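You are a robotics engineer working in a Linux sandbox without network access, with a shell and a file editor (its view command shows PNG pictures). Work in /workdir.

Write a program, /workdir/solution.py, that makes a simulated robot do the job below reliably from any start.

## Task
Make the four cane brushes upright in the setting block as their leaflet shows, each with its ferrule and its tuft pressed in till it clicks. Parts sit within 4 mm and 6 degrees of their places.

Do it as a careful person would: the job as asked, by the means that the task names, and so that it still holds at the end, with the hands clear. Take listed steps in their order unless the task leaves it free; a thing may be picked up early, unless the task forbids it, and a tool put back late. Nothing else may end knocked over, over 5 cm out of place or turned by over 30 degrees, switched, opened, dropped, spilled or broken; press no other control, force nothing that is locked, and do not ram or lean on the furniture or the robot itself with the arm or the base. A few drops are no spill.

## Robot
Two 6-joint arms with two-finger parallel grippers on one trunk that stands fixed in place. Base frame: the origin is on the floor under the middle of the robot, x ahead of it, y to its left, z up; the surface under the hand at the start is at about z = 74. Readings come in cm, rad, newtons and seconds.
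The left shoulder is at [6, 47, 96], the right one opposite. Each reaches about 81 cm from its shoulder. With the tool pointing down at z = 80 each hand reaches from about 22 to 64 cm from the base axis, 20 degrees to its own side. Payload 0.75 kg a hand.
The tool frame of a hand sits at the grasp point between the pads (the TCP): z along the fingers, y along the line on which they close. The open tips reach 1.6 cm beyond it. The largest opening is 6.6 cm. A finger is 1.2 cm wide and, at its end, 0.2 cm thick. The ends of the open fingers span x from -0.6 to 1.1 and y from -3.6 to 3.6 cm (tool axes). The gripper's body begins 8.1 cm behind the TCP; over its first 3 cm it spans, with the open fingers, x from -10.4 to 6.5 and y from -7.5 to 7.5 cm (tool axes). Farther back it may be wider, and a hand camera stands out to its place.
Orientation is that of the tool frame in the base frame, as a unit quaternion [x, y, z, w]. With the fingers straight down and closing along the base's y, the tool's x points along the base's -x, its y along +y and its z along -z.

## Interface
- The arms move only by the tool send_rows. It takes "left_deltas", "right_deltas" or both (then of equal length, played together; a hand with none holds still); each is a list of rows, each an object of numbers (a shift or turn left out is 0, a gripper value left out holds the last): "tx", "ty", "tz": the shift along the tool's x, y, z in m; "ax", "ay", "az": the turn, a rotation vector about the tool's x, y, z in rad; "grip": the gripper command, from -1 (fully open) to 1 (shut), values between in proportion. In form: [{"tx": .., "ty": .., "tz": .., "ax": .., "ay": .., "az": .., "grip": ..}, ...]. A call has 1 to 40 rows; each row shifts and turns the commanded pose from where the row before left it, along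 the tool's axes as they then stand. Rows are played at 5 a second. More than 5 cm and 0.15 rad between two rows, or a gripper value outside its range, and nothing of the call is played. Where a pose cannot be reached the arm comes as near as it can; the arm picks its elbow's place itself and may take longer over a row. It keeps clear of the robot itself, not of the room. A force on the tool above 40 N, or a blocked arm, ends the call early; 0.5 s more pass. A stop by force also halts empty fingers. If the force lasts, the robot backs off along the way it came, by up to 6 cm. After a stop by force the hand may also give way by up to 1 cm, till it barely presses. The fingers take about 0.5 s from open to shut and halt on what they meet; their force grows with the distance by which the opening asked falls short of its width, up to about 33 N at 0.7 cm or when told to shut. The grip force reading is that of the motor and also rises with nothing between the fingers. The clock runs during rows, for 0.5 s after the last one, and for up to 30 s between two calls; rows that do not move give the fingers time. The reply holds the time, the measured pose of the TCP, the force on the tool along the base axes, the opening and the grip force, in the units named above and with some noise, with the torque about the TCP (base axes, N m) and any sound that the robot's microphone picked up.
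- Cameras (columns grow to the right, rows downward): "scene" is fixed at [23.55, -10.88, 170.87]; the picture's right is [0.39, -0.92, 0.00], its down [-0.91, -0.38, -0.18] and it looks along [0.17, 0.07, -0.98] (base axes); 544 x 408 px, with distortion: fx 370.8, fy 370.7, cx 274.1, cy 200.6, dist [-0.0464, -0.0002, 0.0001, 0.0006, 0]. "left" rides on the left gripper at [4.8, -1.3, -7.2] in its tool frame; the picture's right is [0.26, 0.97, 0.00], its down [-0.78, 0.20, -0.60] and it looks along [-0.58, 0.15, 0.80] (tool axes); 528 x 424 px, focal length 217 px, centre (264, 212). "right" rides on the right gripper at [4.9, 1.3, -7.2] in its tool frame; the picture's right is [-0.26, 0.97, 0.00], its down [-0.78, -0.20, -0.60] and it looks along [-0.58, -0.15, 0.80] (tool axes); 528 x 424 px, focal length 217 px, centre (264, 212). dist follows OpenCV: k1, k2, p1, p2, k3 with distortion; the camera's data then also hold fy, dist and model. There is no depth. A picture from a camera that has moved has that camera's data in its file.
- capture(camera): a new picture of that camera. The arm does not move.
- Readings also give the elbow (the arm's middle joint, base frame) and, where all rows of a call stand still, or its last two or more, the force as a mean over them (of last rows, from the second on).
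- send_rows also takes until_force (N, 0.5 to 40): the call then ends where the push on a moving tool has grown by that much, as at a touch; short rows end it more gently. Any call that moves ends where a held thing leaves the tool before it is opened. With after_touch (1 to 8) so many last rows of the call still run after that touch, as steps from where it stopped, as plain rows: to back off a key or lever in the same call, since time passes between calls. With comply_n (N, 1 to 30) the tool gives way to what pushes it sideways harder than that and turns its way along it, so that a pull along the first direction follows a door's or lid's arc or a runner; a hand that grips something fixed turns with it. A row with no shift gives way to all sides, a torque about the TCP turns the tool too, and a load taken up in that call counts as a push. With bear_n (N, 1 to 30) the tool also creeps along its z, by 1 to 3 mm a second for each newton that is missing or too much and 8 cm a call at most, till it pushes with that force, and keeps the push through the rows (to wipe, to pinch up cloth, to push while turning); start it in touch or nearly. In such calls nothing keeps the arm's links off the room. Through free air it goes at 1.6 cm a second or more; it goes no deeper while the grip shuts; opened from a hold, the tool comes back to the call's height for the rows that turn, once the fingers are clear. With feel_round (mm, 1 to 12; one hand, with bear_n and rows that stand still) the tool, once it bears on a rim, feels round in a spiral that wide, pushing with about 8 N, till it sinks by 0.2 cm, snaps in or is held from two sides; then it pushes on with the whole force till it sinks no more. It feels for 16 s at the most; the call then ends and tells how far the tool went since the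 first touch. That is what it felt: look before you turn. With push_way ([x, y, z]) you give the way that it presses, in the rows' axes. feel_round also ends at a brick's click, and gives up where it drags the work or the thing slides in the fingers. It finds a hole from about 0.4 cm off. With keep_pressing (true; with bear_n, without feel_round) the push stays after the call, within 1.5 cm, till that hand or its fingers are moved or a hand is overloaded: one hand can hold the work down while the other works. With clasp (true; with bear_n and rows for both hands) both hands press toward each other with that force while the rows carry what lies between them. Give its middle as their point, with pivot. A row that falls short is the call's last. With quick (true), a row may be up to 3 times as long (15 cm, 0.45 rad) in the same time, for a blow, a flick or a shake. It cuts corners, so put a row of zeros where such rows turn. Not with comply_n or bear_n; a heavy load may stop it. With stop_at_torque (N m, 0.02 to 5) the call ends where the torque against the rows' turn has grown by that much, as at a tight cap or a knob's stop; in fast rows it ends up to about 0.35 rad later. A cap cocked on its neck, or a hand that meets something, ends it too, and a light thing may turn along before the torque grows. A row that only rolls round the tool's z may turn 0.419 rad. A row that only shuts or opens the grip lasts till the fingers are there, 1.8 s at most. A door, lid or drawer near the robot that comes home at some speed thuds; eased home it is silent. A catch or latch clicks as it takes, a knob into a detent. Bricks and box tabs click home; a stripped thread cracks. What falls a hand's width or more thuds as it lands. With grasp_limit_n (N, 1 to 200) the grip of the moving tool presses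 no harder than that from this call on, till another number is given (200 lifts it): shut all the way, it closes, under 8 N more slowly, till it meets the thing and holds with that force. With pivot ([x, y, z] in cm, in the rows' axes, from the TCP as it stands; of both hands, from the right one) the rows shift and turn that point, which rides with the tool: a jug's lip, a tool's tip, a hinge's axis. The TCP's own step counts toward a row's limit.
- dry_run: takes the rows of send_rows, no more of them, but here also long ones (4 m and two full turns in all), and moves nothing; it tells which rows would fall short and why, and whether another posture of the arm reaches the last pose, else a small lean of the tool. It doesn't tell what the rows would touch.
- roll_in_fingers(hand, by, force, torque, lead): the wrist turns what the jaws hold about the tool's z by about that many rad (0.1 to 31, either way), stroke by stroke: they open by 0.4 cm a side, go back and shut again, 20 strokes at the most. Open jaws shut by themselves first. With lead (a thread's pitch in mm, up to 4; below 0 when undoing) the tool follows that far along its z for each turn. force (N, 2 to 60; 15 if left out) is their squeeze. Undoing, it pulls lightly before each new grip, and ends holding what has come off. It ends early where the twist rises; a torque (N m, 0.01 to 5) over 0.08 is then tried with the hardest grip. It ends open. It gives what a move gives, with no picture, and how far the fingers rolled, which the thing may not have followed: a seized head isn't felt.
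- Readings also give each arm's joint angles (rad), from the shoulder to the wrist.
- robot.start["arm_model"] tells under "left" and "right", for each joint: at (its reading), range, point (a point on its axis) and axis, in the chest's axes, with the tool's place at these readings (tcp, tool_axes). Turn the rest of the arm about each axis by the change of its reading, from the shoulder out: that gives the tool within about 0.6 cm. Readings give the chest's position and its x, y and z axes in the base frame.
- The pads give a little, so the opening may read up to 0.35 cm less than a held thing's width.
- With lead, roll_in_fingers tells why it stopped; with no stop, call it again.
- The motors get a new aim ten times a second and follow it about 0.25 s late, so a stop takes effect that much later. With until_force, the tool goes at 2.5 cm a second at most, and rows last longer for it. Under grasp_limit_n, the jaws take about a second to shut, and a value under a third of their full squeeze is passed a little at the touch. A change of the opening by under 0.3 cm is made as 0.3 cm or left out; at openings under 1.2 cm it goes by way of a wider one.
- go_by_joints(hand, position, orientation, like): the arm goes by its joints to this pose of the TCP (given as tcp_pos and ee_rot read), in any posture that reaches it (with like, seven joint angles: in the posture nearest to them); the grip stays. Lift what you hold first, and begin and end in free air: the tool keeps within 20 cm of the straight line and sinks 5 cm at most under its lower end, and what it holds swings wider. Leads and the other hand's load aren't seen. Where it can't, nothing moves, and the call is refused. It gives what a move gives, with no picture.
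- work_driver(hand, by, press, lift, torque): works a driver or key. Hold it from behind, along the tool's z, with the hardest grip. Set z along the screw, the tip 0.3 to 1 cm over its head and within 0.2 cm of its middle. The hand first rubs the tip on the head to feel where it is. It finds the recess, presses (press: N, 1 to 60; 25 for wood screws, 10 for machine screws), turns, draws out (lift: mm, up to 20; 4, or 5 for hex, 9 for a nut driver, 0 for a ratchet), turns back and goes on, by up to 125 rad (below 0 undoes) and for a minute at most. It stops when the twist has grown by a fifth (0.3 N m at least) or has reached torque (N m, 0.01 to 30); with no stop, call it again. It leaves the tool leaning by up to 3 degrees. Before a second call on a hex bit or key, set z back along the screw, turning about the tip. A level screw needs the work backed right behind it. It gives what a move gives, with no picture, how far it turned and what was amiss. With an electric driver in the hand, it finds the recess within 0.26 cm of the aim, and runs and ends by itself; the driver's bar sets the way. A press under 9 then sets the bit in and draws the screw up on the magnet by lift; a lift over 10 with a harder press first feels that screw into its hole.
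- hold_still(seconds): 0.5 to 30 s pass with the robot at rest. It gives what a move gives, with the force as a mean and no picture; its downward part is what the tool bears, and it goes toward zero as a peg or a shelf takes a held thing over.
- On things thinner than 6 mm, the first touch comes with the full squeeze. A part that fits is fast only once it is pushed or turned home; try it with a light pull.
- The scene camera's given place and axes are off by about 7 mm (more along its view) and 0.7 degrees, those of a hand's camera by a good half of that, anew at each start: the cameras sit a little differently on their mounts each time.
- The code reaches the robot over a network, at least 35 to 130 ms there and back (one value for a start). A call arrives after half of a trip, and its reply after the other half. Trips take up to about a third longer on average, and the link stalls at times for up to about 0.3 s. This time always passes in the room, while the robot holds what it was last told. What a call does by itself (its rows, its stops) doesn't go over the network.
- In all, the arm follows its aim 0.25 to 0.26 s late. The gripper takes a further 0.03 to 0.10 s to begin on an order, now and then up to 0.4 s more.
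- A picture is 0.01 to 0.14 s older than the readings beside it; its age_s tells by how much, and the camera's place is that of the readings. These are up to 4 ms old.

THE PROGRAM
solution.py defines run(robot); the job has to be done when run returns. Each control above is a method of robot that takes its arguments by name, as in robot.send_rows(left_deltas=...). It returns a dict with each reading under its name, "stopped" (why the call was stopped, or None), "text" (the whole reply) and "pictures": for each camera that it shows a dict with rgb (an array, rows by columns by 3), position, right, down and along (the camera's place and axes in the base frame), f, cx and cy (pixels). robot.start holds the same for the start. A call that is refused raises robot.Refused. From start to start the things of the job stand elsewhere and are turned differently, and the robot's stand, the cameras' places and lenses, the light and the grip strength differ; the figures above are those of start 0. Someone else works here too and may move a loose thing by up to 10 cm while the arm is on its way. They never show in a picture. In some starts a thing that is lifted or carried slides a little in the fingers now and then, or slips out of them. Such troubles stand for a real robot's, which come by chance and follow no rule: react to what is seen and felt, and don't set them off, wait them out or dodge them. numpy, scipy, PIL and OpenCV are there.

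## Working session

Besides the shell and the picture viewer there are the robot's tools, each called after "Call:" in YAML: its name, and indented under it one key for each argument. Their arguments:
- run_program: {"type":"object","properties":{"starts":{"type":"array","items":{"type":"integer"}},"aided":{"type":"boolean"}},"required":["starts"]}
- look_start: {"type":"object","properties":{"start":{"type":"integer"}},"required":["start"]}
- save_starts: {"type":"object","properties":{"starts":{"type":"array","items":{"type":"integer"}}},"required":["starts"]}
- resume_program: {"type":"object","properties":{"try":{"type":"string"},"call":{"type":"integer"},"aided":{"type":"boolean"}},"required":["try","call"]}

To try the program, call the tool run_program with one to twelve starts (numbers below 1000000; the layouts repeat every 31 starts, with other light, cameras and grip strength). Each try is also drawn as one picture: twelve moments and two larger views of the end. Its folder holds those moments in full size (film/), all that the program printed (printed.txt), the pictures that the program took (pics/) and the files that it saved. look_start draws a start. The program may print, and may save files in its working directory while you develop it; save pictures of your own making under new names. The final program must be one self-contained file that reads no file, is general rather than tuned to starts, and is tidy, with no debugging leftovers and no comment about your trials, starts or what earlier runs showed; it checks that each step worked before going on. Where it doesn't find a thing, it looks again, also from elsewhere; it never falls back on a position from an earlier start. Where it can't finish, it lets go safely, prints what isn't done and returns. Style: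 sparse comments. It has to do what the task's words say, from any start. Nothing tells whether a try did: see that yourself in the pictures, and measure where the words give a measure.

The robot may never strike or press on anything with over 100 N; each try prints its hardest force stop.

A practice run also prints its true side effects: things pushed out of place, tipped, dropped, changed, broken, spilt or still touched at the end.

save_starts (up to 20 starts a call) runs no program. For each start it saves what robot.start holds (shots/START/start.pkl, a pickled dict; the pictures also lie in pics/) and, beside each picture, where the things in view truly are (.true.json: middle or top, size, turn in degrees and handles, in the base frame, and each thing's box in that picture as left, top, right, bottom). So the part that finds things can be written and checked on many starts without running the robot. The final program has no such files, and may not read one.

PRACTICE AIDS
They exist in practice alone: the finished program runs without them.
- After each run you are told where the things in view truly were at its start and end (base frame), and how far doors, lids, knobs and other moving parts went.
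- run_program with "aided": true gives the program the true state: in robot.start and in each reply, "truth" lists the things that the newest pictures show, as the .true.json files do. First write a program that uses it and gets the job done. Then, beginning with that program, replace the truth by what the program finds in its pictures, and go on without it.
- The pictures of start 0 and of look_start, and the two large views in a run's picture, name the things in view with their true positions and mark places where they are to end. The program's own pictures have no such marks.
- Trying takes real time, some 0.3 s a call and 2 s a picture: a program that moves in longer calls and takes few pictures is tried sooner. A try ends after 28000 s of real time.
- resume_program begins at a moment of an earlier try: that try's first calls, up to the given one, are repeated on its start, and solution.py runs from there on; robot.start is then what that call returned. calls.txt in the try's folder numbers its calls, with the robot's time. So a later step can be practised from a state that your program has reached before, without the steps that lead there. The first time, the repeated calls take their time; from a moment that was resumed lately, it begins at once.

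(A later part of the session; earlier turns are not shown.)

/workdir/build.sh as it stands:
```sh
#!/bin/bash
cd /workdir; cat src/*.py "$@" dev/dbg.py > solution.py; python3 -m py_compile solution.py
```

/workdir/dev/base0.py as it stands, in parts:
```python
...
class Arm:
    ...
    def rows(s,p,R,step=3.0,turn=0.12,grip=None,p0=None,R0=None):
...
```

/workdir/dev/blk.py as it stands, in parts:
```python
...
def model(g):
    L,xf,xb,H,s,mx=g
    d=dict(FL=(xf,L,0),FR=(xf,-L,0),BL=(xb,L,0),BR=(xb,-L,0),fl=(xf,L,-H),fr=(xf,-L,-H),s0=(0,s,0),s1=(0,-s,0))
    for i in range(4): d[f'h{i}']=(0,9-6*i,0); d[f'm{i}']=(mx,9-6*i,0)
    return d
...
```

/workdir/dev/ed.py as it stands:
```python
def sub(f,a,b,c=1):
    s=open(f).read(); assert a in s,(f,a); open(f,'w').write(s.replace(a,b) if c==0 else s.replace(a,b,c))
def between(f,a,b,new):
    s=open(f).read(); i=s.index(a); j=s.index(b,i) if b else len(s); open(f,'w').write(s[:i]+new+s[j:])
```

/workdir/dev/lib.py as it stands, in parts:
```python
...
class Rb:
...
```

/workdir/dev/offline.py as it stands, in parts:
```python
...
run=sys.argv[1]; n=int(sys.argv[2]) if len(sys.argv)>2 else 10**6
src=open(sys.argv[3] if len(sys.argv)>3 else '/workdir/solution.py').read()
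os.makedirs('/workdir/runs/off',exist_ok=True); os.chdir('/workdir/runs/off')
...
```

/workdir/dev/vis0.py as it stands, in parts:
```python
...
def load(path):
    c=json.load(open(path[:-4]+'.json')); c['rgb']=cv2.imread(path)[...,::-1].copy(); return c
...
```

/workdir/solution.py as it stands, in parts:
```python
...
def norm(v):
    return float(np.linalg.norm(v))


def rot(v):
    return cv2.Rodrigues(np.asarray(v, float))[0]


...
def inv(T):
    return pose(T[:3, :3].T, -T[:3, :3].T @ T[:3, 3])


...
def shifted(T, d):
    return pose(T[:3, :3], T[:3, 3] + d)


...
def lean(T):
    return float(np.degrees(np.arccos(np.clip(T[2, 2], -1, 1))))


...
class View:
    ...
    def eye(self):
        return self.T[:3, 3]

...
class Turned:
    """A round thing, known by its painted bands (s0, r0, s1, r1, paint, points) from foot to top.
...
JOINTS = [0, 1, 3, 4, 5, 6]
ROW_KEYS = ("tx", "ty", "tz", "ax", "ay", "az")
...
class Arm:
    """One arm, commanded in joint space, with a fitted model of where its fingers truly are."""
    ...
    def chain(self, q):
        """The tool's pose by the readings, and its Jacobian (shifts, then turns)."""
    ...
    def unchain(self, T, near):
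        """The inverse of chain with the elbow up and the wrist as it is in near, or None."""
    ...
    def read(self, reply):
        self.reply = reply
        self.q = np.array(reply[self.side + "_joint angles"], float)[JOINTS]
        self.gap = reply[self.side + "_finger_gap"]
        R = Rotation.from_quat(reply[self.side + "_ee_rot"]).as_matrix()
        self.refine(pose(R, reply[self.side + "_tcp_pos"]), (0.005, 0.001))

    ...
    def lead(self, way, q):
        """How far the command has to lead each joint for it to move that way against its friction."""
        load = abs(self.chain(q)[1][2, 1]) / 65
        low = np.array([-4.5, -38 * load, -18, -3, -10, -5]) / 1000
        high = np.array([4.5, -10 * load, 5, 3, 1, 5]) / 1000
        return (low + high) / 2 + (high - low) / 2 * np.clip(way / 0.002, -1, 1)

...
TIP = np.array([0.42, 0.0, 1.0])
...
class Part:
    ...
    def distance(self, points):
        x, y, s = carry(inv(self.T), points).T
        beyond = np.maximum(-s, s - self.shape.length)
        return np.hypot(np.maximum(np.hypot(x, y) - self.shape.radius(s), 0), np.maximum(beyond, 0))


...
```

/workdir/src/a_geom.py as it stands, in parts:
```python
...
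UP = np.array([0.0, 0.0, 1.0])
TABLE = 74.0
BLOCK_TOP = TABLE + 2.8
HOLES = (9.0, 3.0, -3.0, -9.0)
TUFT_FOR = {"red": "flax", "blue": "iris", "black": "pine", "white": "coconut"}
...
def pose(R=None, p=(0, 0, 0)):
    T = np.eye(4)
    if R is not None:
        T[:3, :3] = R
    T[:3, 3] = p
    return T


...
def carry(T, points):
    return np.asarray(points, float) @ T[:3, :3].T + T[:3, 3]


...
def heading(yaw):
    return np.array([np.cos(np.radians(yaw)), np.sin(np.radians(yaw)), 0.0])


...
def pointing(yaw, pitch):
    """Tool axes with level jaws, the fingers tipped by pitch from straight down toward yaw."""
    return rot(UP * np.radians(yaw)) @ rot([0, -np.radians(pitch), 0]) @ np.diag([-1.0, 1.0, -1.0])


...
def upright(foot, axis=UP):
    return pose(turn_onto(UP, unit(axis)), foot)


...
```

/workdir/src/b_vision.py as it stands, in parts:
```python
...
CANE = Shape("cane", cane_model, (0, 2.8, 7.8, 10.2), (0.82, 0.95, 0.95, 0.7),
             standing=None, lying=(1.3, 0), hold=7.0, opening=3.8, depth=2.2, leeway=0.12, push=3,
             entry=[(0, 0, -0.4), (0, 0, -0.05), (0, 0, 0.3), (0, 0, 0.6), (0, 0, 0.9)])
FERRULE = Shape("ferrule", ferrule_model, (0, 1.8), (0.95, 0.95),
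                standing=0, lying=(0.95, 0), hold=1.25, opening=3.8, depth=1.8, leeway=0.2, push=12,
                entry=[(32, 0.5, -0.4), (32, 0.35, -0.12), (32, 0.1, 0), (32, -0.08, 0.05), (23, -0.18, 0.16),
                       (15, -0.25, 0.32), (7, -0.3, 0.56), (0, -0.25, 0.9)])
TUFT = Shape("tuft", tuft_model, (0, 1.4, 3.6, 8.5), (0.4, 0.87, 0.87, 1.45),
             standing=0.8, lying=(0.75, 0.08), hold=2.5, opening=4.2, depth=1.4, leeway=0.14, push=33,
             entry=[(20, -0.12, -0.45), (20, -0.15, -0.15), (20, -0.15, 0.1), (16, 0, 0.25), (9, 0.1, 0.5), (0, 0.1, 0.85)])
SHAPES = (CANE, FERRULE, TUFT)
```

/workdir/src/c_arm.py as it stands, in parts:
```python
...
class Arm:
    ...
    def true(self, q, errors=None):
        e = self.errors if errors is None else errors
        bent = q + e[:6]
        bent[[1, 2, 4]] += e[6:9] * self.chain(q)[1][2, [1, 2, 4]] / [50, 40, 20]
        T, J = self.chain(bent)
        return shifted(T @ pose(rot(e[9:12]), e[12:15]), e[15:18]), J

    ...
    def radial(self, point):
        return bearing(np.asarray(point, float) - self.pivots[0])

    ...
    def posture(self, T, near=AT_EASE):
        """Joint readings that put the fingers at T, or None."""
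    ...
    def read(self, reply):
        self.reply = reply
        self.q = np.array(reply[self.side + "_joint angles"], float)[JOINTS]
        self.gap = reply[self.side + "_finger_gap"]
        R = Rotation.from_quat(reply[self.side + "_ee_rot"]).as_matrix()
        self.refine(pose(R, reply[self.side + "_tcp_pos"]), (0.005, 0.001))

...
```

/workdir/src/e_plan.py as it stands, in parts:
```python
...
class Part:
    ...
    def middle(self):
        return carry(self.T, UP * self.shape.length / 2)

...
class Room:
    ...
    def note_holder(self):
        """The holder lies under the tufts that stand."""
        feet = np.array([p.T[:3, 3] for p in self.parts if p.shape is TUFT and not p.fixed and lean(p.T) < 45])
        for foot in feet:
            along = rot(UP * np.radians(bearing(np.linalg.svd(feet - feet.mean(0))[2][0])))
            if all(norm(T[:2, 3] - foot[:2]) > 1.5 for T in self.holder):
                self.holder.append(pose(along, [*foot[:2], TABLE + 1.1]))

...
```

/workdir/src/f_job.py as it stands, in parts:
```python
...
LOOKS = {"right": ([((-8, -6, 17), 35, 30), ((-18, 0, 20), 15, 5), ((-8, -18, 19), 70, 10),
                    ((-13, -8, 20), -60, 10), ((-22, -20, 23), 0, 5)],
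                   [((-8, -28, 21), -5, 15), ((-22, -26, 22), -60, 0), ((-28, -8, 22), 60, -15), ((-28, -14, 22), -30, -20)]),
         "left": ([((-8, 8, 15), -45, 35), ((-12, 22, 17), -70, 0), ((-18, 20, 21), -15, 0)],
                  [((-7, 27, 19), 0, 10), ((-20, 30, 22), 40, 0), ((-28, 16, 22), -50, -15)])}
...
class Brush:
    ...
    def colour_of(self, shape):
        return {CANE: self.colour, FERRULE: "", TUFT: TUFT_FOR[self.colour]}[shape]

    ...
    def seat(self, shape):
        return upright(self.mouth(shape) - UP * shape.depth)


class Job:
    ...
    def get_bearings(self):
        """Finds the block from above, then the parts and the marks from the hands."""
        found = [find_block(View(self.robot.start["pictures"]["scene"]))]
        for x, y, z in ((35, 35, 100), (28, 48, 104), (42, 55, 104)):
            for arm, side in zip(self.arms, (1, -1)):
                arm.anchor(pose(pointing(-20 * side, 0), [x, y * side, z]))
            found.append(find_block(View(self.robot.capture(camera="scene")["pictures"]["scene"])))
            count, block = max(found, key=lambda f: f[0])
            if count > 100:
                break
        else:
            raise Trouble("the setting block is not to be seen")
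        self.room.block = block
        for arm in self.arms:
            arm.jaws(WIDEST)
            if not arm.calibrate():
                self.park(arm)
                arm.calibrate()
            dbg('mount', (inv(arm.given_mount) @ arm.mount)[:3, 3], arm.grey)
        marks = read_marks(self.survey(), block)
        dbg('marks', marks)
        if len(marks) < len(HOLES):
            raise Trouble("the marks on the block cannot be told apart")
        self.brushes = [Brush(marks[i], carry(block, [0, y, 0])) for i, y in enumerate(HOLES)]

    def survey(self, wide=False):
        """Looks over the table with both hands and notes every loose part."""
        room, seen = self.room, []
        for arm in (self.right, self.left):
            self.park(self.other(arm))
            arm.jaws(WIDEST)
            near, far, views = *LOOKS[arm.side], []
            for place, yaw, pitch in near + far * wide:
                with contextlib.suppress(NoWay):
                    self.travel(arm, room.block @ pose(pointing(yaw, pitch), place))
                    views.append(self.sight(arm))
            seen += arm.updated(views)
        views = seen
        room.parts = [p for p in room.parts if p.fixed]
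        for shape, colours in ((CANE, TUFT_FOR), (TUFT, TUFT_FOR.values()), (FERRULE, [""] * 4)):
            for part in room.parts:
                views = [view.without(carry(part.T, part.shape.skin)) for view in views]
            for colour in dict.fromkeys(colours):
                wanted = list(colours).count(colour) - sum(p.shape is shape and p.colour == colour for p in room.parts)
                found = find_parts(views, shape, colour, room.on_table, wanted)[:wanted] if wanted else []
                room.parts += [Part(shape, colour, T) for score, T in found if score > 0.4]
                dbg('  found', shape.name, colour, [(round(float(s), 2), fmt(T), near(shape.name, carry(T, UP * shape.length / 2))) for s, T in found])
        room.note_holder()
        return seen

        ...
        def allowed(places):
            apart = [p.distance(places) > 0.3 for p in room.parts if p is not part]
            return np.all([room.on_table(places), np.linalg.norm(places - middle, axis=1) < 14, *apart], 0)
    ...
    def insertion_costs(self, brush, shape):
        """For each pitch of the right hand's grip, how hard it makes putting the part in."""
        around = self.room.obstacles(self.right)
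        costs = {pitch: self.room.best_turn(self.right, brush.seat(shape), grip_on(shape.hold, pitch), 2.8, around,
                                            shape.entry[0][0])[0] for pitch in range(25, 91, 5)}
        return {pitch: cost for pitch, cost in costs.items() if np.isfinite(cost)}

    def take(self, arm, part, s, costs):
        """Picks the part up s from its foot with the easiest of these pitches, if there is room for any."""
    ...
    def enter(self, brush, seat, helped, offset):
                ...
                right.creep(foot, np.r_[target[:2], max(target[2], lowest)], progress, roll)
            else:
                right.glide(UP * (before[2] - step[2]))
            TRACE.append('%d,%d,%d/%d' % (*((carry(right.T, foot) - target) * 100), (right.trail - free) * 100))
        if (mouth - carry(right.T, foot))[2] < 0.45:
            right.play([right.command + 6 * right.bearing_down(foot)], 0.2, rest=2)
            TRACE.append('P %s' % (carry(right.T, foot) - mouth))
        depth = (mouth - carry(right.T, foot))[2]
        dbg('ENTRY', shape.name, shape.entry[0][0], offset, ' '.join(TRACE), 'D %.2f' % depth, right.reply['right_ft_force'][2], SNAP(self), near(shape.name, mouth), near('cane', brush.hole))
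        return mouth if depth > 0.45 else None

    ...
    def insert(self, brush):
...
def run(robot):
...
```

```bash
cd /workdir; python3 - <<'E'
exec(open('dev/ed.py').read())
between('src/f_job.py',"        foot, free = right.held[:3, 3], right.chain","\n\n        def depth","        foot, free = right.held[:3, 3], right.trail")
E
./build.sh dev/x1.py
cat > dev/feas.py <<'E'
import sys
exec(open('dev/lib.py').read())
cv2.setNumThreads(1)
def truth_pose(t,length):
    c=np.array(t['centre'],float); a=heading(t['yaw']+90) if t['tilt']>45 else UP
    return upright(c-a*length/2,a)
last=[None]
def dbg(*a):
    if a[0]=='take': last[0]=a
Job.pick=lambda *a: None
for s in map(int,sys.argv[1:]):
    J=Job(Rb(s)); room=J.room; room.block=pose(None,[60.7,-8,BLOCK_TOP]); th={}
    for f in glob.glob(f'shots/{s}/pics/*.true.json'):
        d=json.load(open(f))
        for t in (d if isinstance(d,list) else d['things']): th[t['name'],tuple(t['centre'])]=t
    for t in th.values():
        n=t['name']
        if 'bound' in n: room.parts.append(Part(CANE,n.split('-')[0],truth_pose(t,10.2)))
        elif 'ferrule' in n: room.parts.append(Part(FERRULE,'',truth_pose(t,1.8)))
        elif 'tuft' in n and 'holder' not in n: room.parts.append(Part(TUFT,n.split()[0],truth_pose(t,8.5)))
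    room.note_holder(); J.brushes=[Brush(c,carry(room.block,[0,y,0])) for c,y in zip(TUFT_FOR,HOLES)]
    def park(arm):
        place = arm.pivots[0] * [0, 0.7, 0] + [36, 0, TABLE + 25]; arm.q=arm.posture(pose(pointing(arm.radial(place), 20), place))
    park(J.left); park(J.right); out=str(s)
    for shape in SHAPES:
        out+=' |'
        for b in J.brushes:
            ps=[p for p in room.parts if p.shape is shape and p.colour==b.colour_of(shape) and not p.fixed]
            if not ps: out+=' -'; room.parts.append(Part(shape,b.colour_of(shape),b.seat(shape))); room.parts[-1].fixed=True; continue
            p=min(ps,key=lambda p:p.middle[0]); costs=J.insertion_costs(b,shape)
            ok=J.take(J.left,p,3.7,{75:0,90:0,105:0}) if shape is CANE else J.take(J.right,p,shape.hold,costs)
            out+=' %s%s'%(last[0][3],'/%d/%d'%last[0][4][:2] if ok else '@%d,%d'%tuple(p.middle[:2]))
            p.T=b.seat(shape); p.fixed=True
    print(out,flush=True)
E
(seq 0 30 | xargs -P 2 -n 4 python3 dev/feas.py > v/feas.txt 2>&1 &) ; sleep 45; cat v/feas.txt
```

```text
4 | 1.1/90/-4 0.7/90/176 1.9/90/-4 0.6/90/176 | 4.7/55/0 3.6/55/16 4.0/55/0 4.7/40/-24 | 5.5/65/72 4.3/60/32 4.8/65/64 4.6/60/32
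0 | 1.2/90/-35 0.9/90/-35 1.7/90/-35 0.7/90/145 | 4.6/55/16 3.6/55/16 4.5/50/-40 4.2/55/8 | 5.5/65/72 4.3/60/24 4.6/65/64 4.1/65/24
5 | 1.1/105/-83 0.7/90/-169 1.4/105/-55 0.6/90/-169 | 4.6/55/16 4.3/50/-40 5.1/45/24 4.5/40/0 | 5.5/65/80 4.3/60/32 4.7/65/72 4.1/65/32
1 | 1.2/90/-12 0.8/90/-12 2.5/90/-12 0.7/90/168 | 4.6/55/16 3.6/55/16 4.0/55/8 4.8/55/-16 | 6.1/65/104 4.2/60/8 4.9/65/80 4.1/65/8
6 | 1.3/105/-72 0.7/90/7 7.1/90/7 0.6/90/7 | 5.2/50/-32 3.7/55/16 4.0/40/0 4.9/40/32 | 5.5/65/72 4.4/60/32 4.6/65/56 4.1/65/32
```

Call:
run_program:
  starts: [3,21,24,6,8,13,22,5]
  aided: true

```text
start 3: the program ran to its end; ended at 60 s after 35 calls; force stops 0; side effects: none; picture: runs/030_start3/film.png
truly, at the start (base frame, cm): red-bound cane middle [48.9, 14.6, 75.5], turned -143.0 degrees; copper ferrule middle [52.4, -1.0, 74.9], turned -54.0 degrees; blue-bound cane middle [41.5, 9.1, 75.5], turned -143.0 degrees; copper ferrule middle [53.5, -11.1, 74.9], turned -127.0 degrees; black-bound cane middle [52.6, 17.3, 75.5], turned -143.0 degrees; copper ferrule middle [44.4, -12.3, 74.9], turned -88.0 degrees; white-bound cane middle [45.2, 11.8, 75.5], turned -143.0 degrees; copper ferrule middle [42.6, -6.1, 74.9], turned -118.0 degrees; flax tuft middle [61.8, -34.2, 79.0], turned -111.0 degrees; iris leaf tuft middle [52.1, -30.5, 79.0], turned -111.0 degrees; pine needle tuft middle [66.6, -36.1, 79.0], turned -111.0 degrees; coconut fibre tuft middle [56.9, -32.3, 79.0], turned -111.0 degrees; tuft holder middle [59.4, -33.3, 75.1], turned -111.0 degrees; black thumb nut middle [45.2, -46.1, 74.8], turned -90.0 degrees; black thumb nut middle [45.2, -51.5, 74.8], turned -90.0 degrees; black thumb nut middle [50.8, -51.5, 74.8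], turned -90.0 degrees
truly, at the end (base frame, cm): red-bound cane middle [48.9, 14.6, 75.5], turned -143.0 degrees; copper ferrule middle [52.4, -1.0, 74.9], turned -54.0 degrees; blue-bound cane middle [41.5, 9.1, 75.5], turned -143.0 degrees; copper ferrule middle [53.5, -11.1, 74.9], turned -127.0 degrees; black-bound cane middle [52.6, 17.3, 75.5], turned -143.0 degrees; copper ferrule middle [44.4, -12.3, 74.9], turned -88.0 degrees; white-bound cane middle [45.2, 11.8, 75.5], turned -143.0 degrees; copper ferrule middle [42.6, -6.1, 74.9], turned -118.0 degrees; flax tuft middle [61.8, -34.2, 79.0], turned -111.0 degrees; iris leaf tuft middle [52.1, -30.5, 79.0], turned -111.0 degrees; pine needle tuft middle [66.6, -36.1, 79.0], turned -111.0 degrees; coconut fibre tuft middle [56.9, -32.3, 79.0], turned -111.0 degrees; cane rest middle [46.8, 13.1, 74.6], turned -53.0 degrees; black thumb nut middle [45.2, -46.1, 74.8], turned -90.0 degrees; black thumb nut middle [50.8, -46.1, 74.8], turned -90.0 degrees; black thumb nut middle [45.2, -51.5, 74.8], turned -90.0 degrees
CRASH TypeError("'list' object is not callable")

start 21: the program ran to its end; ended at 58 s after 33 calls; force stops 0; side effects: none; picture: runs/030_start21/film.png
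truly, at the start (base frame, cm): red-bound cane middle [48.4, 13.4, 75.5], turned -154.0 degrees; copper ferrule middle [42.9, -8.1, 74.9], turned -98.0 degrees; blue-bound cane middle [40.0, 9.5, 75.5], turned -154.0 degrees; copper ferrule middle [53.0, -11.8, 74.9], turned -86.0 degrees; black-bound cane middle [52.5, 15.3, 75.5], turned -154.0 degrees; copper ferrule middle [50.4, -20.7, 74.9], turned -68.0 degrees; white-bound cane middle [44.2, 11.4, 75.5], turned -154.0 degrees; copper ferrule middle [44.6, -12.2, 74.9], turned -93.0 degrees; flax tuft middle [66.3, -27.8, 79.0], turned -77.0 degrees; iris leaf tuft middle [56.2, -30.2, 79.0], turned -77.0 degrees; pine needle tuft middle [71.3, -26.6, 79.0], turned -77.0 degrees; coconut fibre tuft middle [61.2, -29.0, 79.0], turned -77.0 degrees; brass bearing block middle [44.9, -68.0, 75.1], turned -99.0 degrees; brass bearing block middle [50.7, -68.0, 75.1], turned -87.0 degrees; brass bearing block middle [44.9, -57.0, 75.1], turned -91.0 degrees; cane rest middle [46.1, 12.3, 74.6], turned -65.0 degrees
truly, at the end (base frame, cm): red-bound cane middle [48.4, 13.4, 75.5], turned -154.0 degrees; copper ferrule middle [42.9, -8.1, 74.9], turned -98.0 degrees; blue-bound cane middle [40.0, 9.5, 75.5], turned -154.0 degrees; copper ferrule middle [53.0, -11.8, 74.9], turned -86.0 degrees; black-bound cane middle [52.5, 15.3, 75.5], turned -154.0 degrees; copper ferrule middle [50.4, -20.7, 74.9], turned -68.0 degrees; white-bound cane middle [44.2, 11.4, 75.5], turned -154.0 degrees; copper ferrule middle [44.6, -12.2, 74.9], turned -93.0 degrees; flax tuft middle [66.3, -27.8, 79.0], turned -77.0 degrees; iris leaf tuft middle [56.2, -30.2, 79.0], turned -77.0 degrees; pine needle tuft middle [71.3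, -26.6, 79.0], turned -77.0 degrees; coconut fibre tuft middle [61.2, -29.0, 79.0], turned -77.0 degrees; cane rest middle [46.1, 12.3, 74.6], turned -65.0 degrees; black thumb nut middle [45.2, -46.1, 74.8], turned -90.0 degrees; black thumb nut middle [50.8, -46.1, 74.8], turned -90.0 degrees; black thumb nut middle [45.2, -51.5, 74.8], turned -90.0 degrees
CRASH TypeError("'list' object is not callable")

start 24: the program ran to its end; ended at 61 s after 35 calls; force stops 0; side effects: none; picture: runs/030_start24/film.png
truly, at the start (base frame, cm): red-bound cane middle [45.4, 12.5, 75.5], turned -168.0 degrees; copper ferrule middle [53.5, -11.5, 74.9], turned -69.0 degrees; blue-bound cane middle [36.4, 10.8, 75.5], turned -168.0 degrees; black-bound cane middle [49.9, 13.3, 75.5], turned -168.0 degrees; white-bound cane middle [40.9, 11.6, 75.5], turned -168.0 degrees; copper ferrule middle [47.5, -17.5, 74.9], turned -118.0 degrees; flax tuft middle [47.0, -25.3, 79.0], turned -89.0 degrees; iris leaf tuft middle [36.6, -25.5, 79.0], turned -89.0 degrees; pine needle tuft middle [52.2, -25.2, 79.0], turned -89.0 degrees; coconut fibre tuft middle [41.8, -25.4, 79.0], turned -89.0 degrees; tuft holder middle [44.4, -25.4, 75.1], turned -89.0 degrees; cane rest middle [43.0, 12.0, 74.6], turned -79.0 degrees; black thumb nut middle [45.2, -46.1, 74.8], turned -90.0 degrees; black thumb nut middle [50.8, -46.1, 74.8], turned -90.0 degrees; black thumb nut middle [45.2, -51.5, 74.8], turned -90.0 degrees; cane brush leaflet middle [79.9, -7.6, 87.3], turned -88.0 degrees
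truly, at the end (base frame, cm): red-bound cane middle [45.4, 12.5, 75.5], turned -168.0 degrees; copper ferrule middle [53.5, -11.5, 74.9], turned -69.0 degrees; blue-bound cane middle [36.4, 10.8, 75.5], turned -168.0 degrees; copper ferrule middle [48.5, -3.4, 74.9], turned -100.0 degrees; black-bound cane middle [49.9, 13.3, 75.5], turned -168.0 degrees; copper ferrule middle [53.2, -3.0, 74.9], turned -91.0 degrees; white-bound cane middle [40.9, 11.6, 75.5], turned -168.0 degrees; copper ferrule middle [47.5, -17.5, 74.9], turned -118.0 degrees; flax tuft middle [47.0, -25.3, 79.0], turned -89.0 degrees; iris leaf tuft middle [36.6, -25.5, 79.0], turned -89.0 degrees; pine needle tuft middle [52.2, -25.2, 79.0], turned -89.0 degrees; coconut fibre tuft middle [41.8, -25.4, 79.0], turned -89.0 degrees; cane rest middle [43.0, 12.0, 74.6], turned -79.0 degrees; tuft holder middle [44.4, -25.4, 75.1], turned -89.0 degrees; black thumb nut middle [45.2, -46.1, 74.8], turned -90.0 degrees; black thumb nut middle [50.8, -46.1, 74.8], turned -90.0 degrees
CRASH TypeError("'list' object is not callable")

start 6: the program ran to its end; ended at 60 s after 33 calls; force stops 0; side effects: none; picture: runs/030_start6/film.png
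truly, at the start (base frame, cm): red-bound cane middle [57.0, 19.3, 75.5], turned -173.0 degrees; copper ferrule middle [52.1, 3.7, 74.9], turned -123.0 degrees; blue-bound cane middle [47.9, 18.3, 75.5], turned -173.0 degrees; copper ferrule middle [50.6, -3.1, 74.9], turned -70.0 degrees; black-bound cane middle [61.6, 19.9, 75.5], turned -173.0 degrees; copper ferrule middle [43.5, -11.9, 74.9], turned -94.0 degrees; white-bound cane middle [52.4, 18.8, 75.5], turned -173.0 degrees; copper ferrule middle [44.2, -3.4, 74.9], turned -84.0 degrees; flax tuft middle [44.8, -26.5, 79.0], turned -110.0 degrees; iris leaf tuft middle [35.1, -22.9, 79.0], turned -110.0 degrees; pine needle tuft middle [49.7, -28.3, 79.0], turned -110.0 degrees; coconut fibre tuft middle [39.9, -24.7, 79.0], turned -110.0 degrees; cane rest middle [54.5, 19.1, 74.6], turned -83.0 degrees; tuft holder middle [42.4, -25.6, 75.1], turned -110.0 degrees
truly, at the end (base frame, cm): red-bound cane middle [57.0, 19.3, 75.5], turned -173.0 degrees; copper ferrule middle [52.1, 3.7, 74.9], turned -123.0 degrees; blue-bound cane middle [47.9, 18.3, 75.5], turned -173.0 degrees; copper ferrule middle [50.6, -3.1, 74.9], turned -70.0 degrees; black-bound cane middle [61.6, 19.9, 75.5], turned -173.0 degrees; copper ferrule middle [43.5, -11.9, 74.9], turned -94.0 degrees; white-bound cane middle [52.4, 18.8, 75.5], turned -173.0 degrees; copper ferrule middle [44.2, -3.4, 74.9], turned -84.0 degrees; flax tuft middle [44.8, -26.5, 79.0], turned -110.0 degrees; iris leaf tuft middle [35.1, -22.9, 79.0], turned -110.0 degrees; pine needle tuft middle [49.7, -28.3, 79.0], turned -110.0 degrees; coconut fibre tuft middle [39.9, -24.7, 79.0], turned -110.0 degrees; tuft holder middle [42.4, -25.6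, 75.1], turned -110.0 degrees; cane rest middle [54.5, 19.1, 74.6], turned -83.0 degrees; black thumb nut middle [45.2, -46.1, 74.8], turned -90.0 degrees; black thumb nut middle [50.8, -46.1, 74.8], turned -90.0 degrees
CRASH TypeError("'list' object is not callable")

start 8: the program ran to its end; ended at 58 s after 35 calls; force stops 0; side effects: none; picture: runs/030_start8/film.png
truly, at the start (base frame, cm): red-bound cane middle [50.2, 13.9, 75.5], turned 158.0 degrees; copper ferrule middle [45.5, 3.1, 74.9], turned -62.0 degrees; blue-bound cane middle [41.7, 17.6, 75.5], turned 158.0 degrees; copper ferrule middle [45.0, -1.0, 74.9], turned -60.0 degrees; black-bound cane middle [54.4, 12.1, 75.5], turned 158.0 degrees; copper ferrule middle [52.1, -10.4, 74.9], turned -114.0 degrees; white-bound cane middle [45.9, 15.8, 75.5], turned 158.0 degrees; copper ferrule middle [45.1, -8.4, 74.9], turned -54.0 degrees; flax tuft middle [65.2, -35.9, 79.0], turned -111.0 degrees; iris leaf tuft middle [55.5, -32.1, 79.0], turned -111.0 degrees; pine needle tuft middle [70.1, -37.7, 79.0], turned -111.0 degrees; coconut fibre tuft middle [60.4, -34.0, 79.0], turned -111.0 degrees; cane rest middle [47.8, 14.9, 74.6], turned -113.0 degrees
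truly, at the end (base frame, cm): red-bound cane middle [50.2, 13.9, 75.5], turned 158.0 degrees; copper ferrule middle [45.5, 3.1, 74.9], turned -62.0 degrees; blue-bound cane middle [41.7, 17.6, 75.5], turned 158.0 degrees; copper ferrule middle [45.0, -1.0, 74.9], turned -60.0 degrees; black-bound cane middle [54.4, 12.1, 75.5], turned 158.0 degrees; copper ferrule middle [52.1, -10.4, 74.9], turned -114.0 degrees; white-bound cane middle [45.9, 15.8, 75.5], turned 158.0 degrees; copper ferrule middle [45.1, -8.4, 74.9], turned -54.0 degrees; flax tuft middle [65.2, -35.9, 79.0], turned -111.0 degrees; iris leaf tuft middle [55.5, -32.1, 79.0], turned -111.0 degrees; pine needle tuft middle [70.1, -37.7, 79.0], turned -111.0 degrees; coconut fibre tuft middle [60.4, -34.0, 79.0], turned -111.0 degrees; cane rest middle [47.8, 14.9, 74.6], turned -113.0 degrees; black thumb nut middle [45.2, -46.1, 74.8], turned -90.0 degrees; black thumb nut middle [50.8, -46.1, 74.8], turned -90.0 degrees; black thumb nut middle [45.2, -51.5, 74.8], turned -90.0 degrees
CRASH TypeError("'list' object is not callable")

start 13: the program ran to its end; ended at 59 s after 35 calls; force stops 0; side effects: none; picture: runs/030_start13/film.png
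truly, at the start (base frame, cm): red-bound cane middle [56.1, 20.3, 75.5], turned -160.0 degrees; copper ferrule middle [54.0, -7.1, 74.9], turned -60.0 degrees; blue-bound cane middle [47.4, 17.3, 75.5], turned -160.0 degrees; copper ferrule middle [45.8, 1.0, 74.9], turned -89.0 degrees; black-bound cane middle [60.5, 21.8, 75.5], turned -160.0 degrees; copper ferrule middle [46.6, -4.0, 74.9], turned -122.0 degrees; white-bound cane middle [51.8, 18.8, 75.5], turned -160.0 degrees; copper ferrule middle [46.1, -12.3, 74.9], turned -81.0 degrees; flax tuft middle [55.6, -25.2, 79.0], turned -88.0 degrees; iris leaf tuft middle [45.2, -25.6, 79.0], turned -88.0 degrees; pine needle tuft middle [60.8, -25.1, 79.0], turned -88.0 degrees; coconut fibre tuft middle [50.4, -25.4, 79.0], turned -88.0 degrees; tuft holder middle [53.0, -25.3, 75.1], turned -88.0 degrees; cane rest middle [53.7, 19.5, 74.6], turned -71.0 degrees; black thumb nut middle [45.2, -46.1, 74.8], turned -90.0 degrees
truly, at the end (base frame, cm): red-bound cane middle [56.1, 20.3, 75.5], turned -160.0 degrees; copper ferrule middle [54.0, -7.1, 74.9], turned -60.0 degrees; blue-bound cane middle [47.4, 17.3, 75.5], turned -160.0 degrees; copper ferrule middle [45.8, 1.0, 74.9], turned -89.0 degrees; black-bound cane middle [60.5, 21.8, 75.5], turned -160.0 degrees; copper ferrule middle [46.6, -4.0, 74.9], turned -122.0 degrees; white-bound cane middle [51.8, 18.8, 75.5], turned -160.0 degrees; copper ferrule middle [46.1, -12.3, 74.9], turned -81.0 degrees; flax tuft middle [55.6, -25.2, 79.0], turned -88.0 degrees; iris leaf tuft middle [45.2, -25.6, 79.0], turned -88.0 degrees; pine needle tuft middle [60.8, -25.1, 79.0], turned -88.0 degrees; coconut fibre tuft middle [50.4, -25.4, 79.0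], turned -88.0 degrees; cane rest middle [53.7, 19.5, 74.6], turned -71.0 degrees; black thumb nut middle [45.2, -46.1, 74.8], turned -90.0 degrees; tuft holder middle [53.0, -25.3, 75.1], turned -88.0 degrees; black thumb nut middle [50.8, -46.1, 74.8], turned -90.0 degrees
CRASH TypeError("'list' object is not callable")

start 22: the program ran to its end; ended at 61 s after 35 calls; force stops 0; side effects: none; picture: runs/030_start22/film.png
truly, at the start (base frame, cm): red-bound cane middle [54.2, 13.9, 75.5], turned -168.0 degrees; copper ferrule middle [54.3, -12.0, 74.9], turned -76.0 degrees; blue-bound cane middle [45.2, 12.0, 75.5], turned -168.0 degrees; copper ferrule middle [45.5, -2.5, 74.9], turned -62.0 degrees; black-bound cane middle [58.7, 14.8, 75.5], turned -168.0 degrees; copper ferrule middle [51.9, -0.6, 74.9], turned -77.0 degrees; white-bound cane middle [49.7, 13.0, 75.5], turned -168.0 degrees; copper ferrule middle [48.3, -17.9, 74.9], turned -83.0 degrees; flax tuft middle [64.4, -34.5, 79.0], turned -100.0 degrees; iris leaf tuft middle [54.1, -32.7, 79.0], turned -100.0 degrees; pine needle tuft middle [69.5, -35.4, 79.0], turned -100.0 degrees; coconut fibre tuft middle [59.3, -33.6, 79.0], turned -100.0 degrees; brass bearing block middle [44.9, -68.0, 75.1], turned -99.0 degrees; cane rest middle [51.7, 13.4, 74.6], turned -78.0 degrees; brass bearing block middle [50.7, -68.0, 75.1], turned -87.0 degrees; brass bearing block middle [44.9, -57.0, 75.1], turned -91.0 degrees
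truly, at the end (base frame, cm): red-bound cane middle [54.2, 13.9, 75.5], turned -168.0 degrees; copper ferrule middle [54.3, -12.0, 74.9], turned -76.0 degrees; blue-bound cane middle [45.2, 12.0, 75.5], turned -168.0 degrees; copper ferrule middle [45.5, -2.5, 74.9], turned -62.0 degrees; black-bound cane middle [58.7, 14.8, 75.5], turned -168.0 degrees; copper ferrule middle [51.9, -0.6, 74.9], turned -77.0 degrees; white-bound cane middle [49.7, 13.0, 75.5], turned -168.0 degrees; copper ferrule middle [48.3, -17.9, 74.9], turned -83.0 degrees; flax tuft middle [64.4, -34.5, 79.0], turned -100.0 degrees; iris leaf tuft middle [54.1, -32.7, 79.0], turned -100.0 degrees; pine needle tuft middle [69.5, -35.4, 79.0], turned -100.0 degrees; coconut fibre tuft middle [59.3, -33.6, 79.0], turned -100.0 degrees; cane rest middle [51.7, 13.4, 74.6], turned -78.0 degrees; black thumb nut middle [45.2, -46.1, 74.8], turned -90.0 degrees; black thumb nut middle [50.8, -46.1, 74.8], turned -90.0 degrees; black thumb nut middle [45.2, -51.5, 74.8], turned -90.0 degrees
CRASH TypeError("'list' object is not callable")

start 5: the program ran to its end; ended at 60 s after 35 calls; force stops 0; side effects: none; picture: runs/030_start5/film.png
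truly, at the start (base frame, cm): red-bound cane middle [54.1, 16.6, 75.5], turned -169.0 degrees; copper ferrule middle [43.3, -0.6, 74.9], turned -96.0 degrees; blue-bound cane middle [45.0, 15.1, 75.5], turned -169.0 degrees; copper ferrule middle [52.9, 4.0, 74.9], turned -57.0 degrees; black-bound cane middle [58.6, 17.4, 75.5], turned -169.0 degrees; copper ferrule middle [53.4, -7.8, 74.9], turned -75.0 degrees; white-bound cane middle [49.5, 15.8, 75.5], turned -169.0 degrees; copper ferrule middle [51.3, -17.5, 74.9], turned -63.0 degrees; flax tuft middle [45.4, -26.2, 79.0], turned -97.0 degrees; iris leaf tuft middle [35.1, -24.9, 79.0], turned -97.0 degrees; pine needle tuft middle [50.6, -26.8, 79.0], turned -97.0 degrees; coconut fibre tuft middle [40.2, -25.5, 79.0], turned -97.0 degrees; tuft holder middle [42.8, -25.8, 75.1], turned -97.0 degrees; cane rest middle [51.6, 16.2, 74.6], turned -80.0 degrees; black thumb nut middle [45.2, -46.1, 74.8], turned -90.0 degrees; black thumb nut middle [50.8, -46.1, 74.8], turned -90.0 degrees
truly, at the end (base frame, cm): red-bound cane middle [54.1, 16.6, 75.5], turned -169.0 degrees; copper ferrule middle [43.3, -0.6, 74.9], turned -96.0 degrees; blue-bound cane middle [45.0, 15.1, 75.5], turned -169.0 degrees; copper ferrule middle [52.9, 4.0, 74.9], turned -57.0 degrees; black-bound cane middle [58.6, 17.4, 75.5], turned -169.0 degrees; copper ferrule middle [53.4, -7.8, 74.9], turned -75.0 degrees; white-bound cane middle [49.5, 15.8, 75.5], turned -169.0 degrees; copper ferrule middle [51.3, -17.5, 74.9], turned -63.0 degrees; flax tuft middle [45.4, -26.2, 79.0], turned -97.0 degrees; iris leaf tuft middle [35.1, -24.9, 79.0], turned -97.0 degrees; pine needle tuft middle [50.6, -26.8, 79.0], turned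 -97.0 degrees; coconut fibre tuft middle [40.2, -25.5, 79.0], turned -97.0 degrees; cane rest middle [51.6, 16.2, 74.6], turned -80.0 degrees; tuft holder middle [42.8, -25.8, 75.1], turned -97.0 degrees; black thumb nut middle [45.2, -46.1, 74.8], turned -90.0 degrees; black thumb nut middle [50.8, -46.1, 74.8], turned -90.0 degrees
CRASH TypeError("'list' object is not callable")
```

```bash
cd /workdir; python3 - <<'E'
exec(open('dev/ed.py').read())
sub('src/f_job.py','near, far, views = *LOOKS[arm.side], []','usual, farther, views = *LOOKS[arm.side], []')
sub('src/f_job.py','in near + far * wide','in usual + farther * wide')
E
cat > dev/mock.py <<'E'
"""python3 dev/mock.py START [drop rate]: runs solution.py on a kinematic fake with oracle vision"""
import sys,os,pickle,json,glob,time
S=int(sys.argv[1]); RATE=float(sys.argv[2]) if len(sys.argv)>2 else 0
src=open('/workdir/solution.py').read(); os.makedirs('/workdir/runs/off%d'%S,exist_ok=True); os.chdir('/workdir/runs/off%d'%S)
exec(compile(src,'solution.py','exec')); cv2.setNumThreads(1); cv2.imwrite=lambda *a:0
rng=np.random.default_rng(S); B=pose(None,[60.7,-8,BLOCK_TOP]); W=[]; th={}
for f in glob.glob(f'/workdir/shots/{S}/pics/*.true.json'):
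    d=json.load(open(f))
    for t in (d if isinstance(d,list) else d['things']): th[t['name'],tuple(t['centre'])]=t
for t in th.values():
    n=t['name']; k=(CANE,n.split('-')[0]) if 'bound' in n else (FERRULE,'') if 'ferrule' in n else (TUFT,n.split()[0]) if n.endswith('tuft') else None
    if k: a=heading(t['yaw']+90) if t['tilt']>45 else UP; W.append(Part(*k,upright(np.array(t['centre'])-a*k[0].length/2,a)))
class Fake:
    class Refused(Exception): pass
    def __init__(s):
        s.start=pickle.load(open(f'/workdir/shots/{S}/start.pkl','rb')); s.A={k:Arm(s,k) for k in ('left','right')}; s.t=0; s.hold={}
        for a in s.A.values(): a.c=a.q.copy()
    def reply(s,text='',stopped=None):
        r=dict(text=text,stopped=stopped,time_s=s.t)
        for k,a in s.A.items():
            T=a.T; r.update({k+'_joint angles':np.insert(a.q,2,0),k+'_finger_gap':a.gap,k+'_tcp_pos':T[:3,3],k+'_ee_rot':Rotation.from_matrix(T[:3,:3]).as_quat(),k+'_ft_force':[0,0,0]})
        return r
    def go_by_joints(s,hand,position,orientation,like):
        a=s.A[hand]; a.q=np.array(like)[JOINTS]; a.c=a.q.copy(); return s.reply()
    def fall(s,p):
        for y in HOLES:
            seat=Brush('red',carry(B,[0,y,0])).seat(p.shape)
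            if norm((p.T[:3,3]-seat[:3,3])[:2])<.4 and p.T[2,3]<seat[2,3]+p.shape.depth-.3: p.T=shifted(seat,UP*.5*(rng.random()<RATE*10)); return
        st=p.shape.stances[0] if p.shape is FERRULE and lean(p.T)<10 and p.T[2,3]<75 else p.shape.stances[1+rng.integers(35)]
        m=p.middle; m[0]=min(m[0],51); p.T=shifted(st,(m-carry(st,UP*p.shape.length/2))*[1,1,0])
    def send_rows(s,**k):
        (side,rows),=k.items(); side=side[:-7]; a=s.A[side]; T=a.chain(a.c)[0]; text=''; assert 0<len(rows)<=40
        for r in rows:
            v=np.array([r.get(x,0) for x in ROW_KEYS]); assert norm(v[:3])<=.05 and norm(v[3:])<=.15,v
            T=T@pose(rot(v[3:]),v[:3]*100); c=a.unchain(T,a.c); assert c is not None; a.c=c; s.t+=.2
            lo,hi=(a.lead(w*np.ones(6),c) for w in (-1,1)); a.q=np.clip(a.q,c-hi,c-lo)
        s.t+=.5; g=(1-rows[-1]['grip'])/2*6.6
        if side in s.hold:
            p,H=s.hold[side]; z0=p.T[2,3]; p.T=a.T@H
            if p.shape is TUFT and z0>83.45>p.T[2,3] and abs(p.T[0,3]-60.7)<.5: text='heard: snap'
            slip=len(rows)>3 and rng.random()<RATE and len(s.hold)==1
            if g>2 or slip:
                del s.hold[side]
                if not any(h[0] is p for h in s.hold.values()): s.fall(p)
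                if slip: a.gap=0; a.c=a.q.copy(); return s.reply(stopped='stopped: the held thing left the tool')
        elif g<1 and a.gap>2:
            for p in W:
                if p.distance(carry(a.T,TIP)[None])[0]<.01: s.hold[side]=(p,inv(a.T)@p.T)
        a.gap=1.7 if side in s.hold else g
        return s.reply(text)
    def capture(s,camera):
        p=dict(s.start['pictures'][camera],rgb=np.zeros((64,64,3),np.uint8))
        if camera!='scene': a=s.A[camera]; C=a.T@a.given_mount; p.update(position=C[:3,3],right=C[:3,0],down=C[:3,1],along=C[:3,2])
        return dict(s.reply(),pictures={camera:p})
def closest(T): return min(W,key=lambda p:min(norm(P[:3,3]-T[:3,3]) for P in p.poses))
class Fit:
    def __init__(s,views,model,guess,spread,**k):
        s.T=guess; s.support=.7; s.count=50; s.x=np.zeros(6); s.information=np.eye(6); p=closest(guess)
        if isinstance(model,Turned) and model.bands[0][0]<5 and norm(p.T[:3,3]-guess[:3,3])<.8: s.T=shifted(guess,p.T[:3,3]-guess[:3,3])
Turned.presence=lambda s,v,T:(.6*any(norm(P[:3,3]-T[:3,3])<.8 for P in closest(T).poses),1)
find_block=lambda v:(200,B); read_marks=lambda v,b:dict(enumerate(TUFT_FOR)); Arm.calibrate=lambda s:True
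find_parts=lambda views,shape,colour,allowed,most:[(.7,p.T) for p in W if p.shape is shape and p.colour==colour and allowed(p.middle[None])[0]]
t=time.time(); R=Fake(); run(R); print('robot %.0f s, cpu %.0f s'%(R.t,time.time()-t)); os.system('grep -A14 Traceback dbg.txt | tail -14')
E
./build.sh; cat v/feas.txt | sort -n | grep -E "inf|[0-9]{2}\.[0-9]/" ; (timeout 560 python3 dev/mock.py 4 > v/m1.txt 2>&1 &  timeout 560 python3 dev/mock.py 7 0.03 > v/m2.txt 2>&1; wait; tail -n 30 v/m1.txt v/m2.txt)
```

```text
18 | 4.5/90/4 0.9/90/4 inf@64,15 0.8/105/-93 | 4.6/55/8 4.2/50/24 4.2/50/-48 4.3/45/8 | 5.5/65/64 4.3/60/24 4.5/65/56 4.2/65/24
21 | 0.8/90/-64 0.6/90/-64 0.6/105/-64 0.5/105/-64 | 4.6/55/16 3.4/55/16 3.6/55/8 4.0/55/8 | inf@66,-27 4.3/60/16 inf@71,-26 4.1/65/16
23 | 1.5/90/-18 0.8/90/-18 inf@60,16 0.7/90/-18 | 4.5/55/16 3.7/55/8 3.8/55/8 4.2/55/0 | 5.6/65/72 4.3/60/24 4.6/65/64 4.1/65/24
25 | 1.6/90/-18 0.8/90/-18 inf@59,13 0.7/90/-18 | 4.5/55/8 3.6/55/8 3.9/40/24 4.0/50/-8 | 6.4/65/-64 4.1/60/24 5.6/65/96 4.0/65/24
28 | 0.8/90/-72 0.6/90/-72 0.6/105/-72 0.5/90/-72 | 4.6/55/8 3.7/55/-8 5.4/55/-32 inf@60,10 | 5.5/65/56 4.3/60/16 4.6/65/48 4.1/65/16
==> v/m1.txt <==
1079.1 #759 Traceback (most recent call last):
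  File "solution.py", line 1623, in run
  File "solution.py", line 1535, in run
  File "solution.py", line 1529, in work
  File "solution.py", line 1518, in stand_clear
  File "solution.py", line 1263, in set_down
AttributeError: 'Shape' object has no attribute 'lying'

red brush: the red cane is not on its socket
red brush: no room to put the cane in
red brush: no room to put the cane in
red brush: no room to put the cane in
red brush: no room to put the cane in
red brush: no room to put the cane in
red brush: no room to put the cane in
red brush: no room to put the cane in
blue brush: the right hand does not get to its place
blue brush: the right hand does not get to its place
blue brush: the right hand does not get to its place
blue brush: the right hand does not get to its place
blue brush: the right hand does not get to its place
blue brush: the right hand does not get to its place
blue brush: the right hand does not get to its place
blue brush: the right hand does not get to its place
CRASH AttributeError("'Shape' object has no attribute 'lying'")
robot 1079 s, cpu 45 s

==> v/m2.txt <==
red brush: no room to put the cane in
blue brush: the blue cane is not on its socket
blue brush: the right hand does not get to its place
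blue brush: the right hand does not get to its place
blue brush: the right hand does not get to its place
blue brush: the right hand does not get to its place
blue brush: the right hand does not get to its place
blue brush: the right hand does not get to its place
blue brush: the right hand does not get to its place
black brush: no clear way for the right hand
black brush: no clear way for the right hand
black brush: no clear way for the right hand
black brush: no clear way for the right hand
black brush: no clear way for the right hand
black brush: no clear way for the right hand
black brush: no clear way for the right hand
black brush: no clear way for the right hand
white brush: no clear way for the right hand
white brush: no clear way for the right hand
white brush: no clear way for the right hand
white brush: no clear way for the right hand
white brush: no clear way for the right hand
white brush: no clear way for the right hand
white brush: no clear way for the right hand
white brush: no clear way for the right hand
Not done: the red brush lacks its cane, ferrule, tuft.
Not done: the blue brush lacks its cane, ferrule, tuft.
Not done: the black brush lacks its cane, ferrule, tuft.
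Not done: the white brush lacks its cane, ferrule, tuft.
robot 1095 s, cpu 61 s
```

```bash
cd /workdir; python3 - <<'E'
import json,glob,pickle
seen={}
for s in range(31):
    for f in glob.glob(f'shots/{s}/pics/*.true.json'):
        d=json.load(open(f))
        for t in (d if isinstance(d,list) else d['things']):
            if 'brush leaflet' in t['name']: seen[s]=t
for f in glob.glob('runs/0[23]*/dbg.pkl'):
    s=int(f.split('start')[1].split('/')[0])
    if s in seen: continue
    for v in pickle.load(open(f,'rb'))['views'].values():
        for t in v.get('truth') or []:
            if 'brush leaflet' in t['name']: seen[s]=t
for s,t in sorted(seen.items()): print(s,t['centre'],t['size'],t['yaw'],t['tilt'],t['foot_top_z'])
E
grep -E "ENTRY|INSPECT|PRESSED" runs/off4/dbg.txt | head -3 | cut -c1-150; grep -A40 "===== cane blue" runs/off4/dbg.txt | grep -E "cone|take|exam" | head -12 | cut -c1-150
```

```text
0 [76.6, -1.4, 87.3] [42.0, 19.3, 26.5] -93.0 0 [74.0, 100.5]
1 [81.2, -12.7, 87.3] [42.0, 19.3, 26.5] -99.0 0 [74.0, 100.5]
3 [78.6, 0.8, 87.3] [42.0, 19.3, 26.5] -84.0 0 [74.0, 100.5]
4 [77.7, -3.8, 87.3] [42.0, 19.3, 26.5] -86.0 0 [74.0, 100.5]
5 [80.6, -13.7, 87.3] [42.0, 19.3, 26.5] -98.0 0 [74.0, 100.5]
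6 [82.2, -7.8, 87.3] [42.0, 19.3, 26.5] -96.0 0 [74.0, 100.5]
7 [80.0, -3.8, 87.3] [42.0, 19.3, 26.5] -85.0 0 [74.0, 100.5]
8 [80.7, -3.0, 87.3] [42.0, 19.3, 26.5] -94.0 0 [74.0, 100.5]
9 [78.7, -11.8, 87.3] [42.0, 19.3, 26.5] -94.0 0 [74.0, 100.5]
10 [81.9, -0.4, 87.3] [42.0, 19.3, 26.5] -87.0 0 [74.0, 100.5]
13 [77.9, -11.0, 87.3] [42.0, 19.3, 26.5] -90.0 0 [74.0, 100.5]
19 [82.7, -20.6, 87.3] [42.0, 19.3, 26.5] -85.0 0 [74.0, 100.5]
21 [81.3, 0.9, 87.3] [42.0, 19.3, 26.5] -93.0 0 [74.0, 100.5]
22 [80.8, 0.4, 87.3] [42.0, 19.3, 26.5] -91.0 0 [74.0, 100.5]
24 [79.9, -7.6, 87.3] [42.0, 19.3, 26.5] -88.0 0 [74.0, 100.5]
25 [79.3, -2.1, 87.3] [42.0, 19.3, 26.5] -81.0 0 [74.0, 100.5]
30 [79.1, 3.8, 87.3] [42.0, 19.3, 26.5] -92.0 0 [74.0, 100.5]
 156.0 #130 ENTRY cane 0 [0. 0. 0.] -6,-22,1/0 -6,-25,2/1 -5,-28,3/1 -4,-30,4/2 D 0.86 0  None None
 160.0 #135 PRESSED False 2.99  None None
 176.6 #147 INSPECT cane 0.00 sup 0.70 [0. 0. 0.] 0.0 None
 211.4 #175   examined blue cane [0.8] [44.76 20.89 75.5 ]/[ -4. -86.   0.] [44.76 20.89 75.5 ]/[ -4. -86.   0.] None
 211.4 #175 take left blue cane 0.7 (90, 176, array([ 0.66,  0.76,  1.42,  0.02,  0.99, -1.  ]))
 223.0 #183   cone 2.2 miss [-0.04  0.06 -0.04] rot [ 1.  -0.1  0.5] [ 14. -21.   2.  19.  -3. -11.] [ 0.15 -0.02  1.  ]
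 224.3 #184   cone 1.2 miss [-0.01  0.04 -0.03] rot [ 1.  -0.   0.5] [ 14. -21.   3.  19.  -3. -12.] 
 225.4 #186   cone 0.5 miss [-0.01  0.03 -0.03] rot [ 1.1 -0.   0.5] [ 14. -22.   3.  19.  -3. -12.] 
 226.5 #187   cone 0 miss [-0.01  0.03 -0.03] rot [1.1 0.  0.6] [ 14. -22.   2.  19.  -3. -13.] 
```

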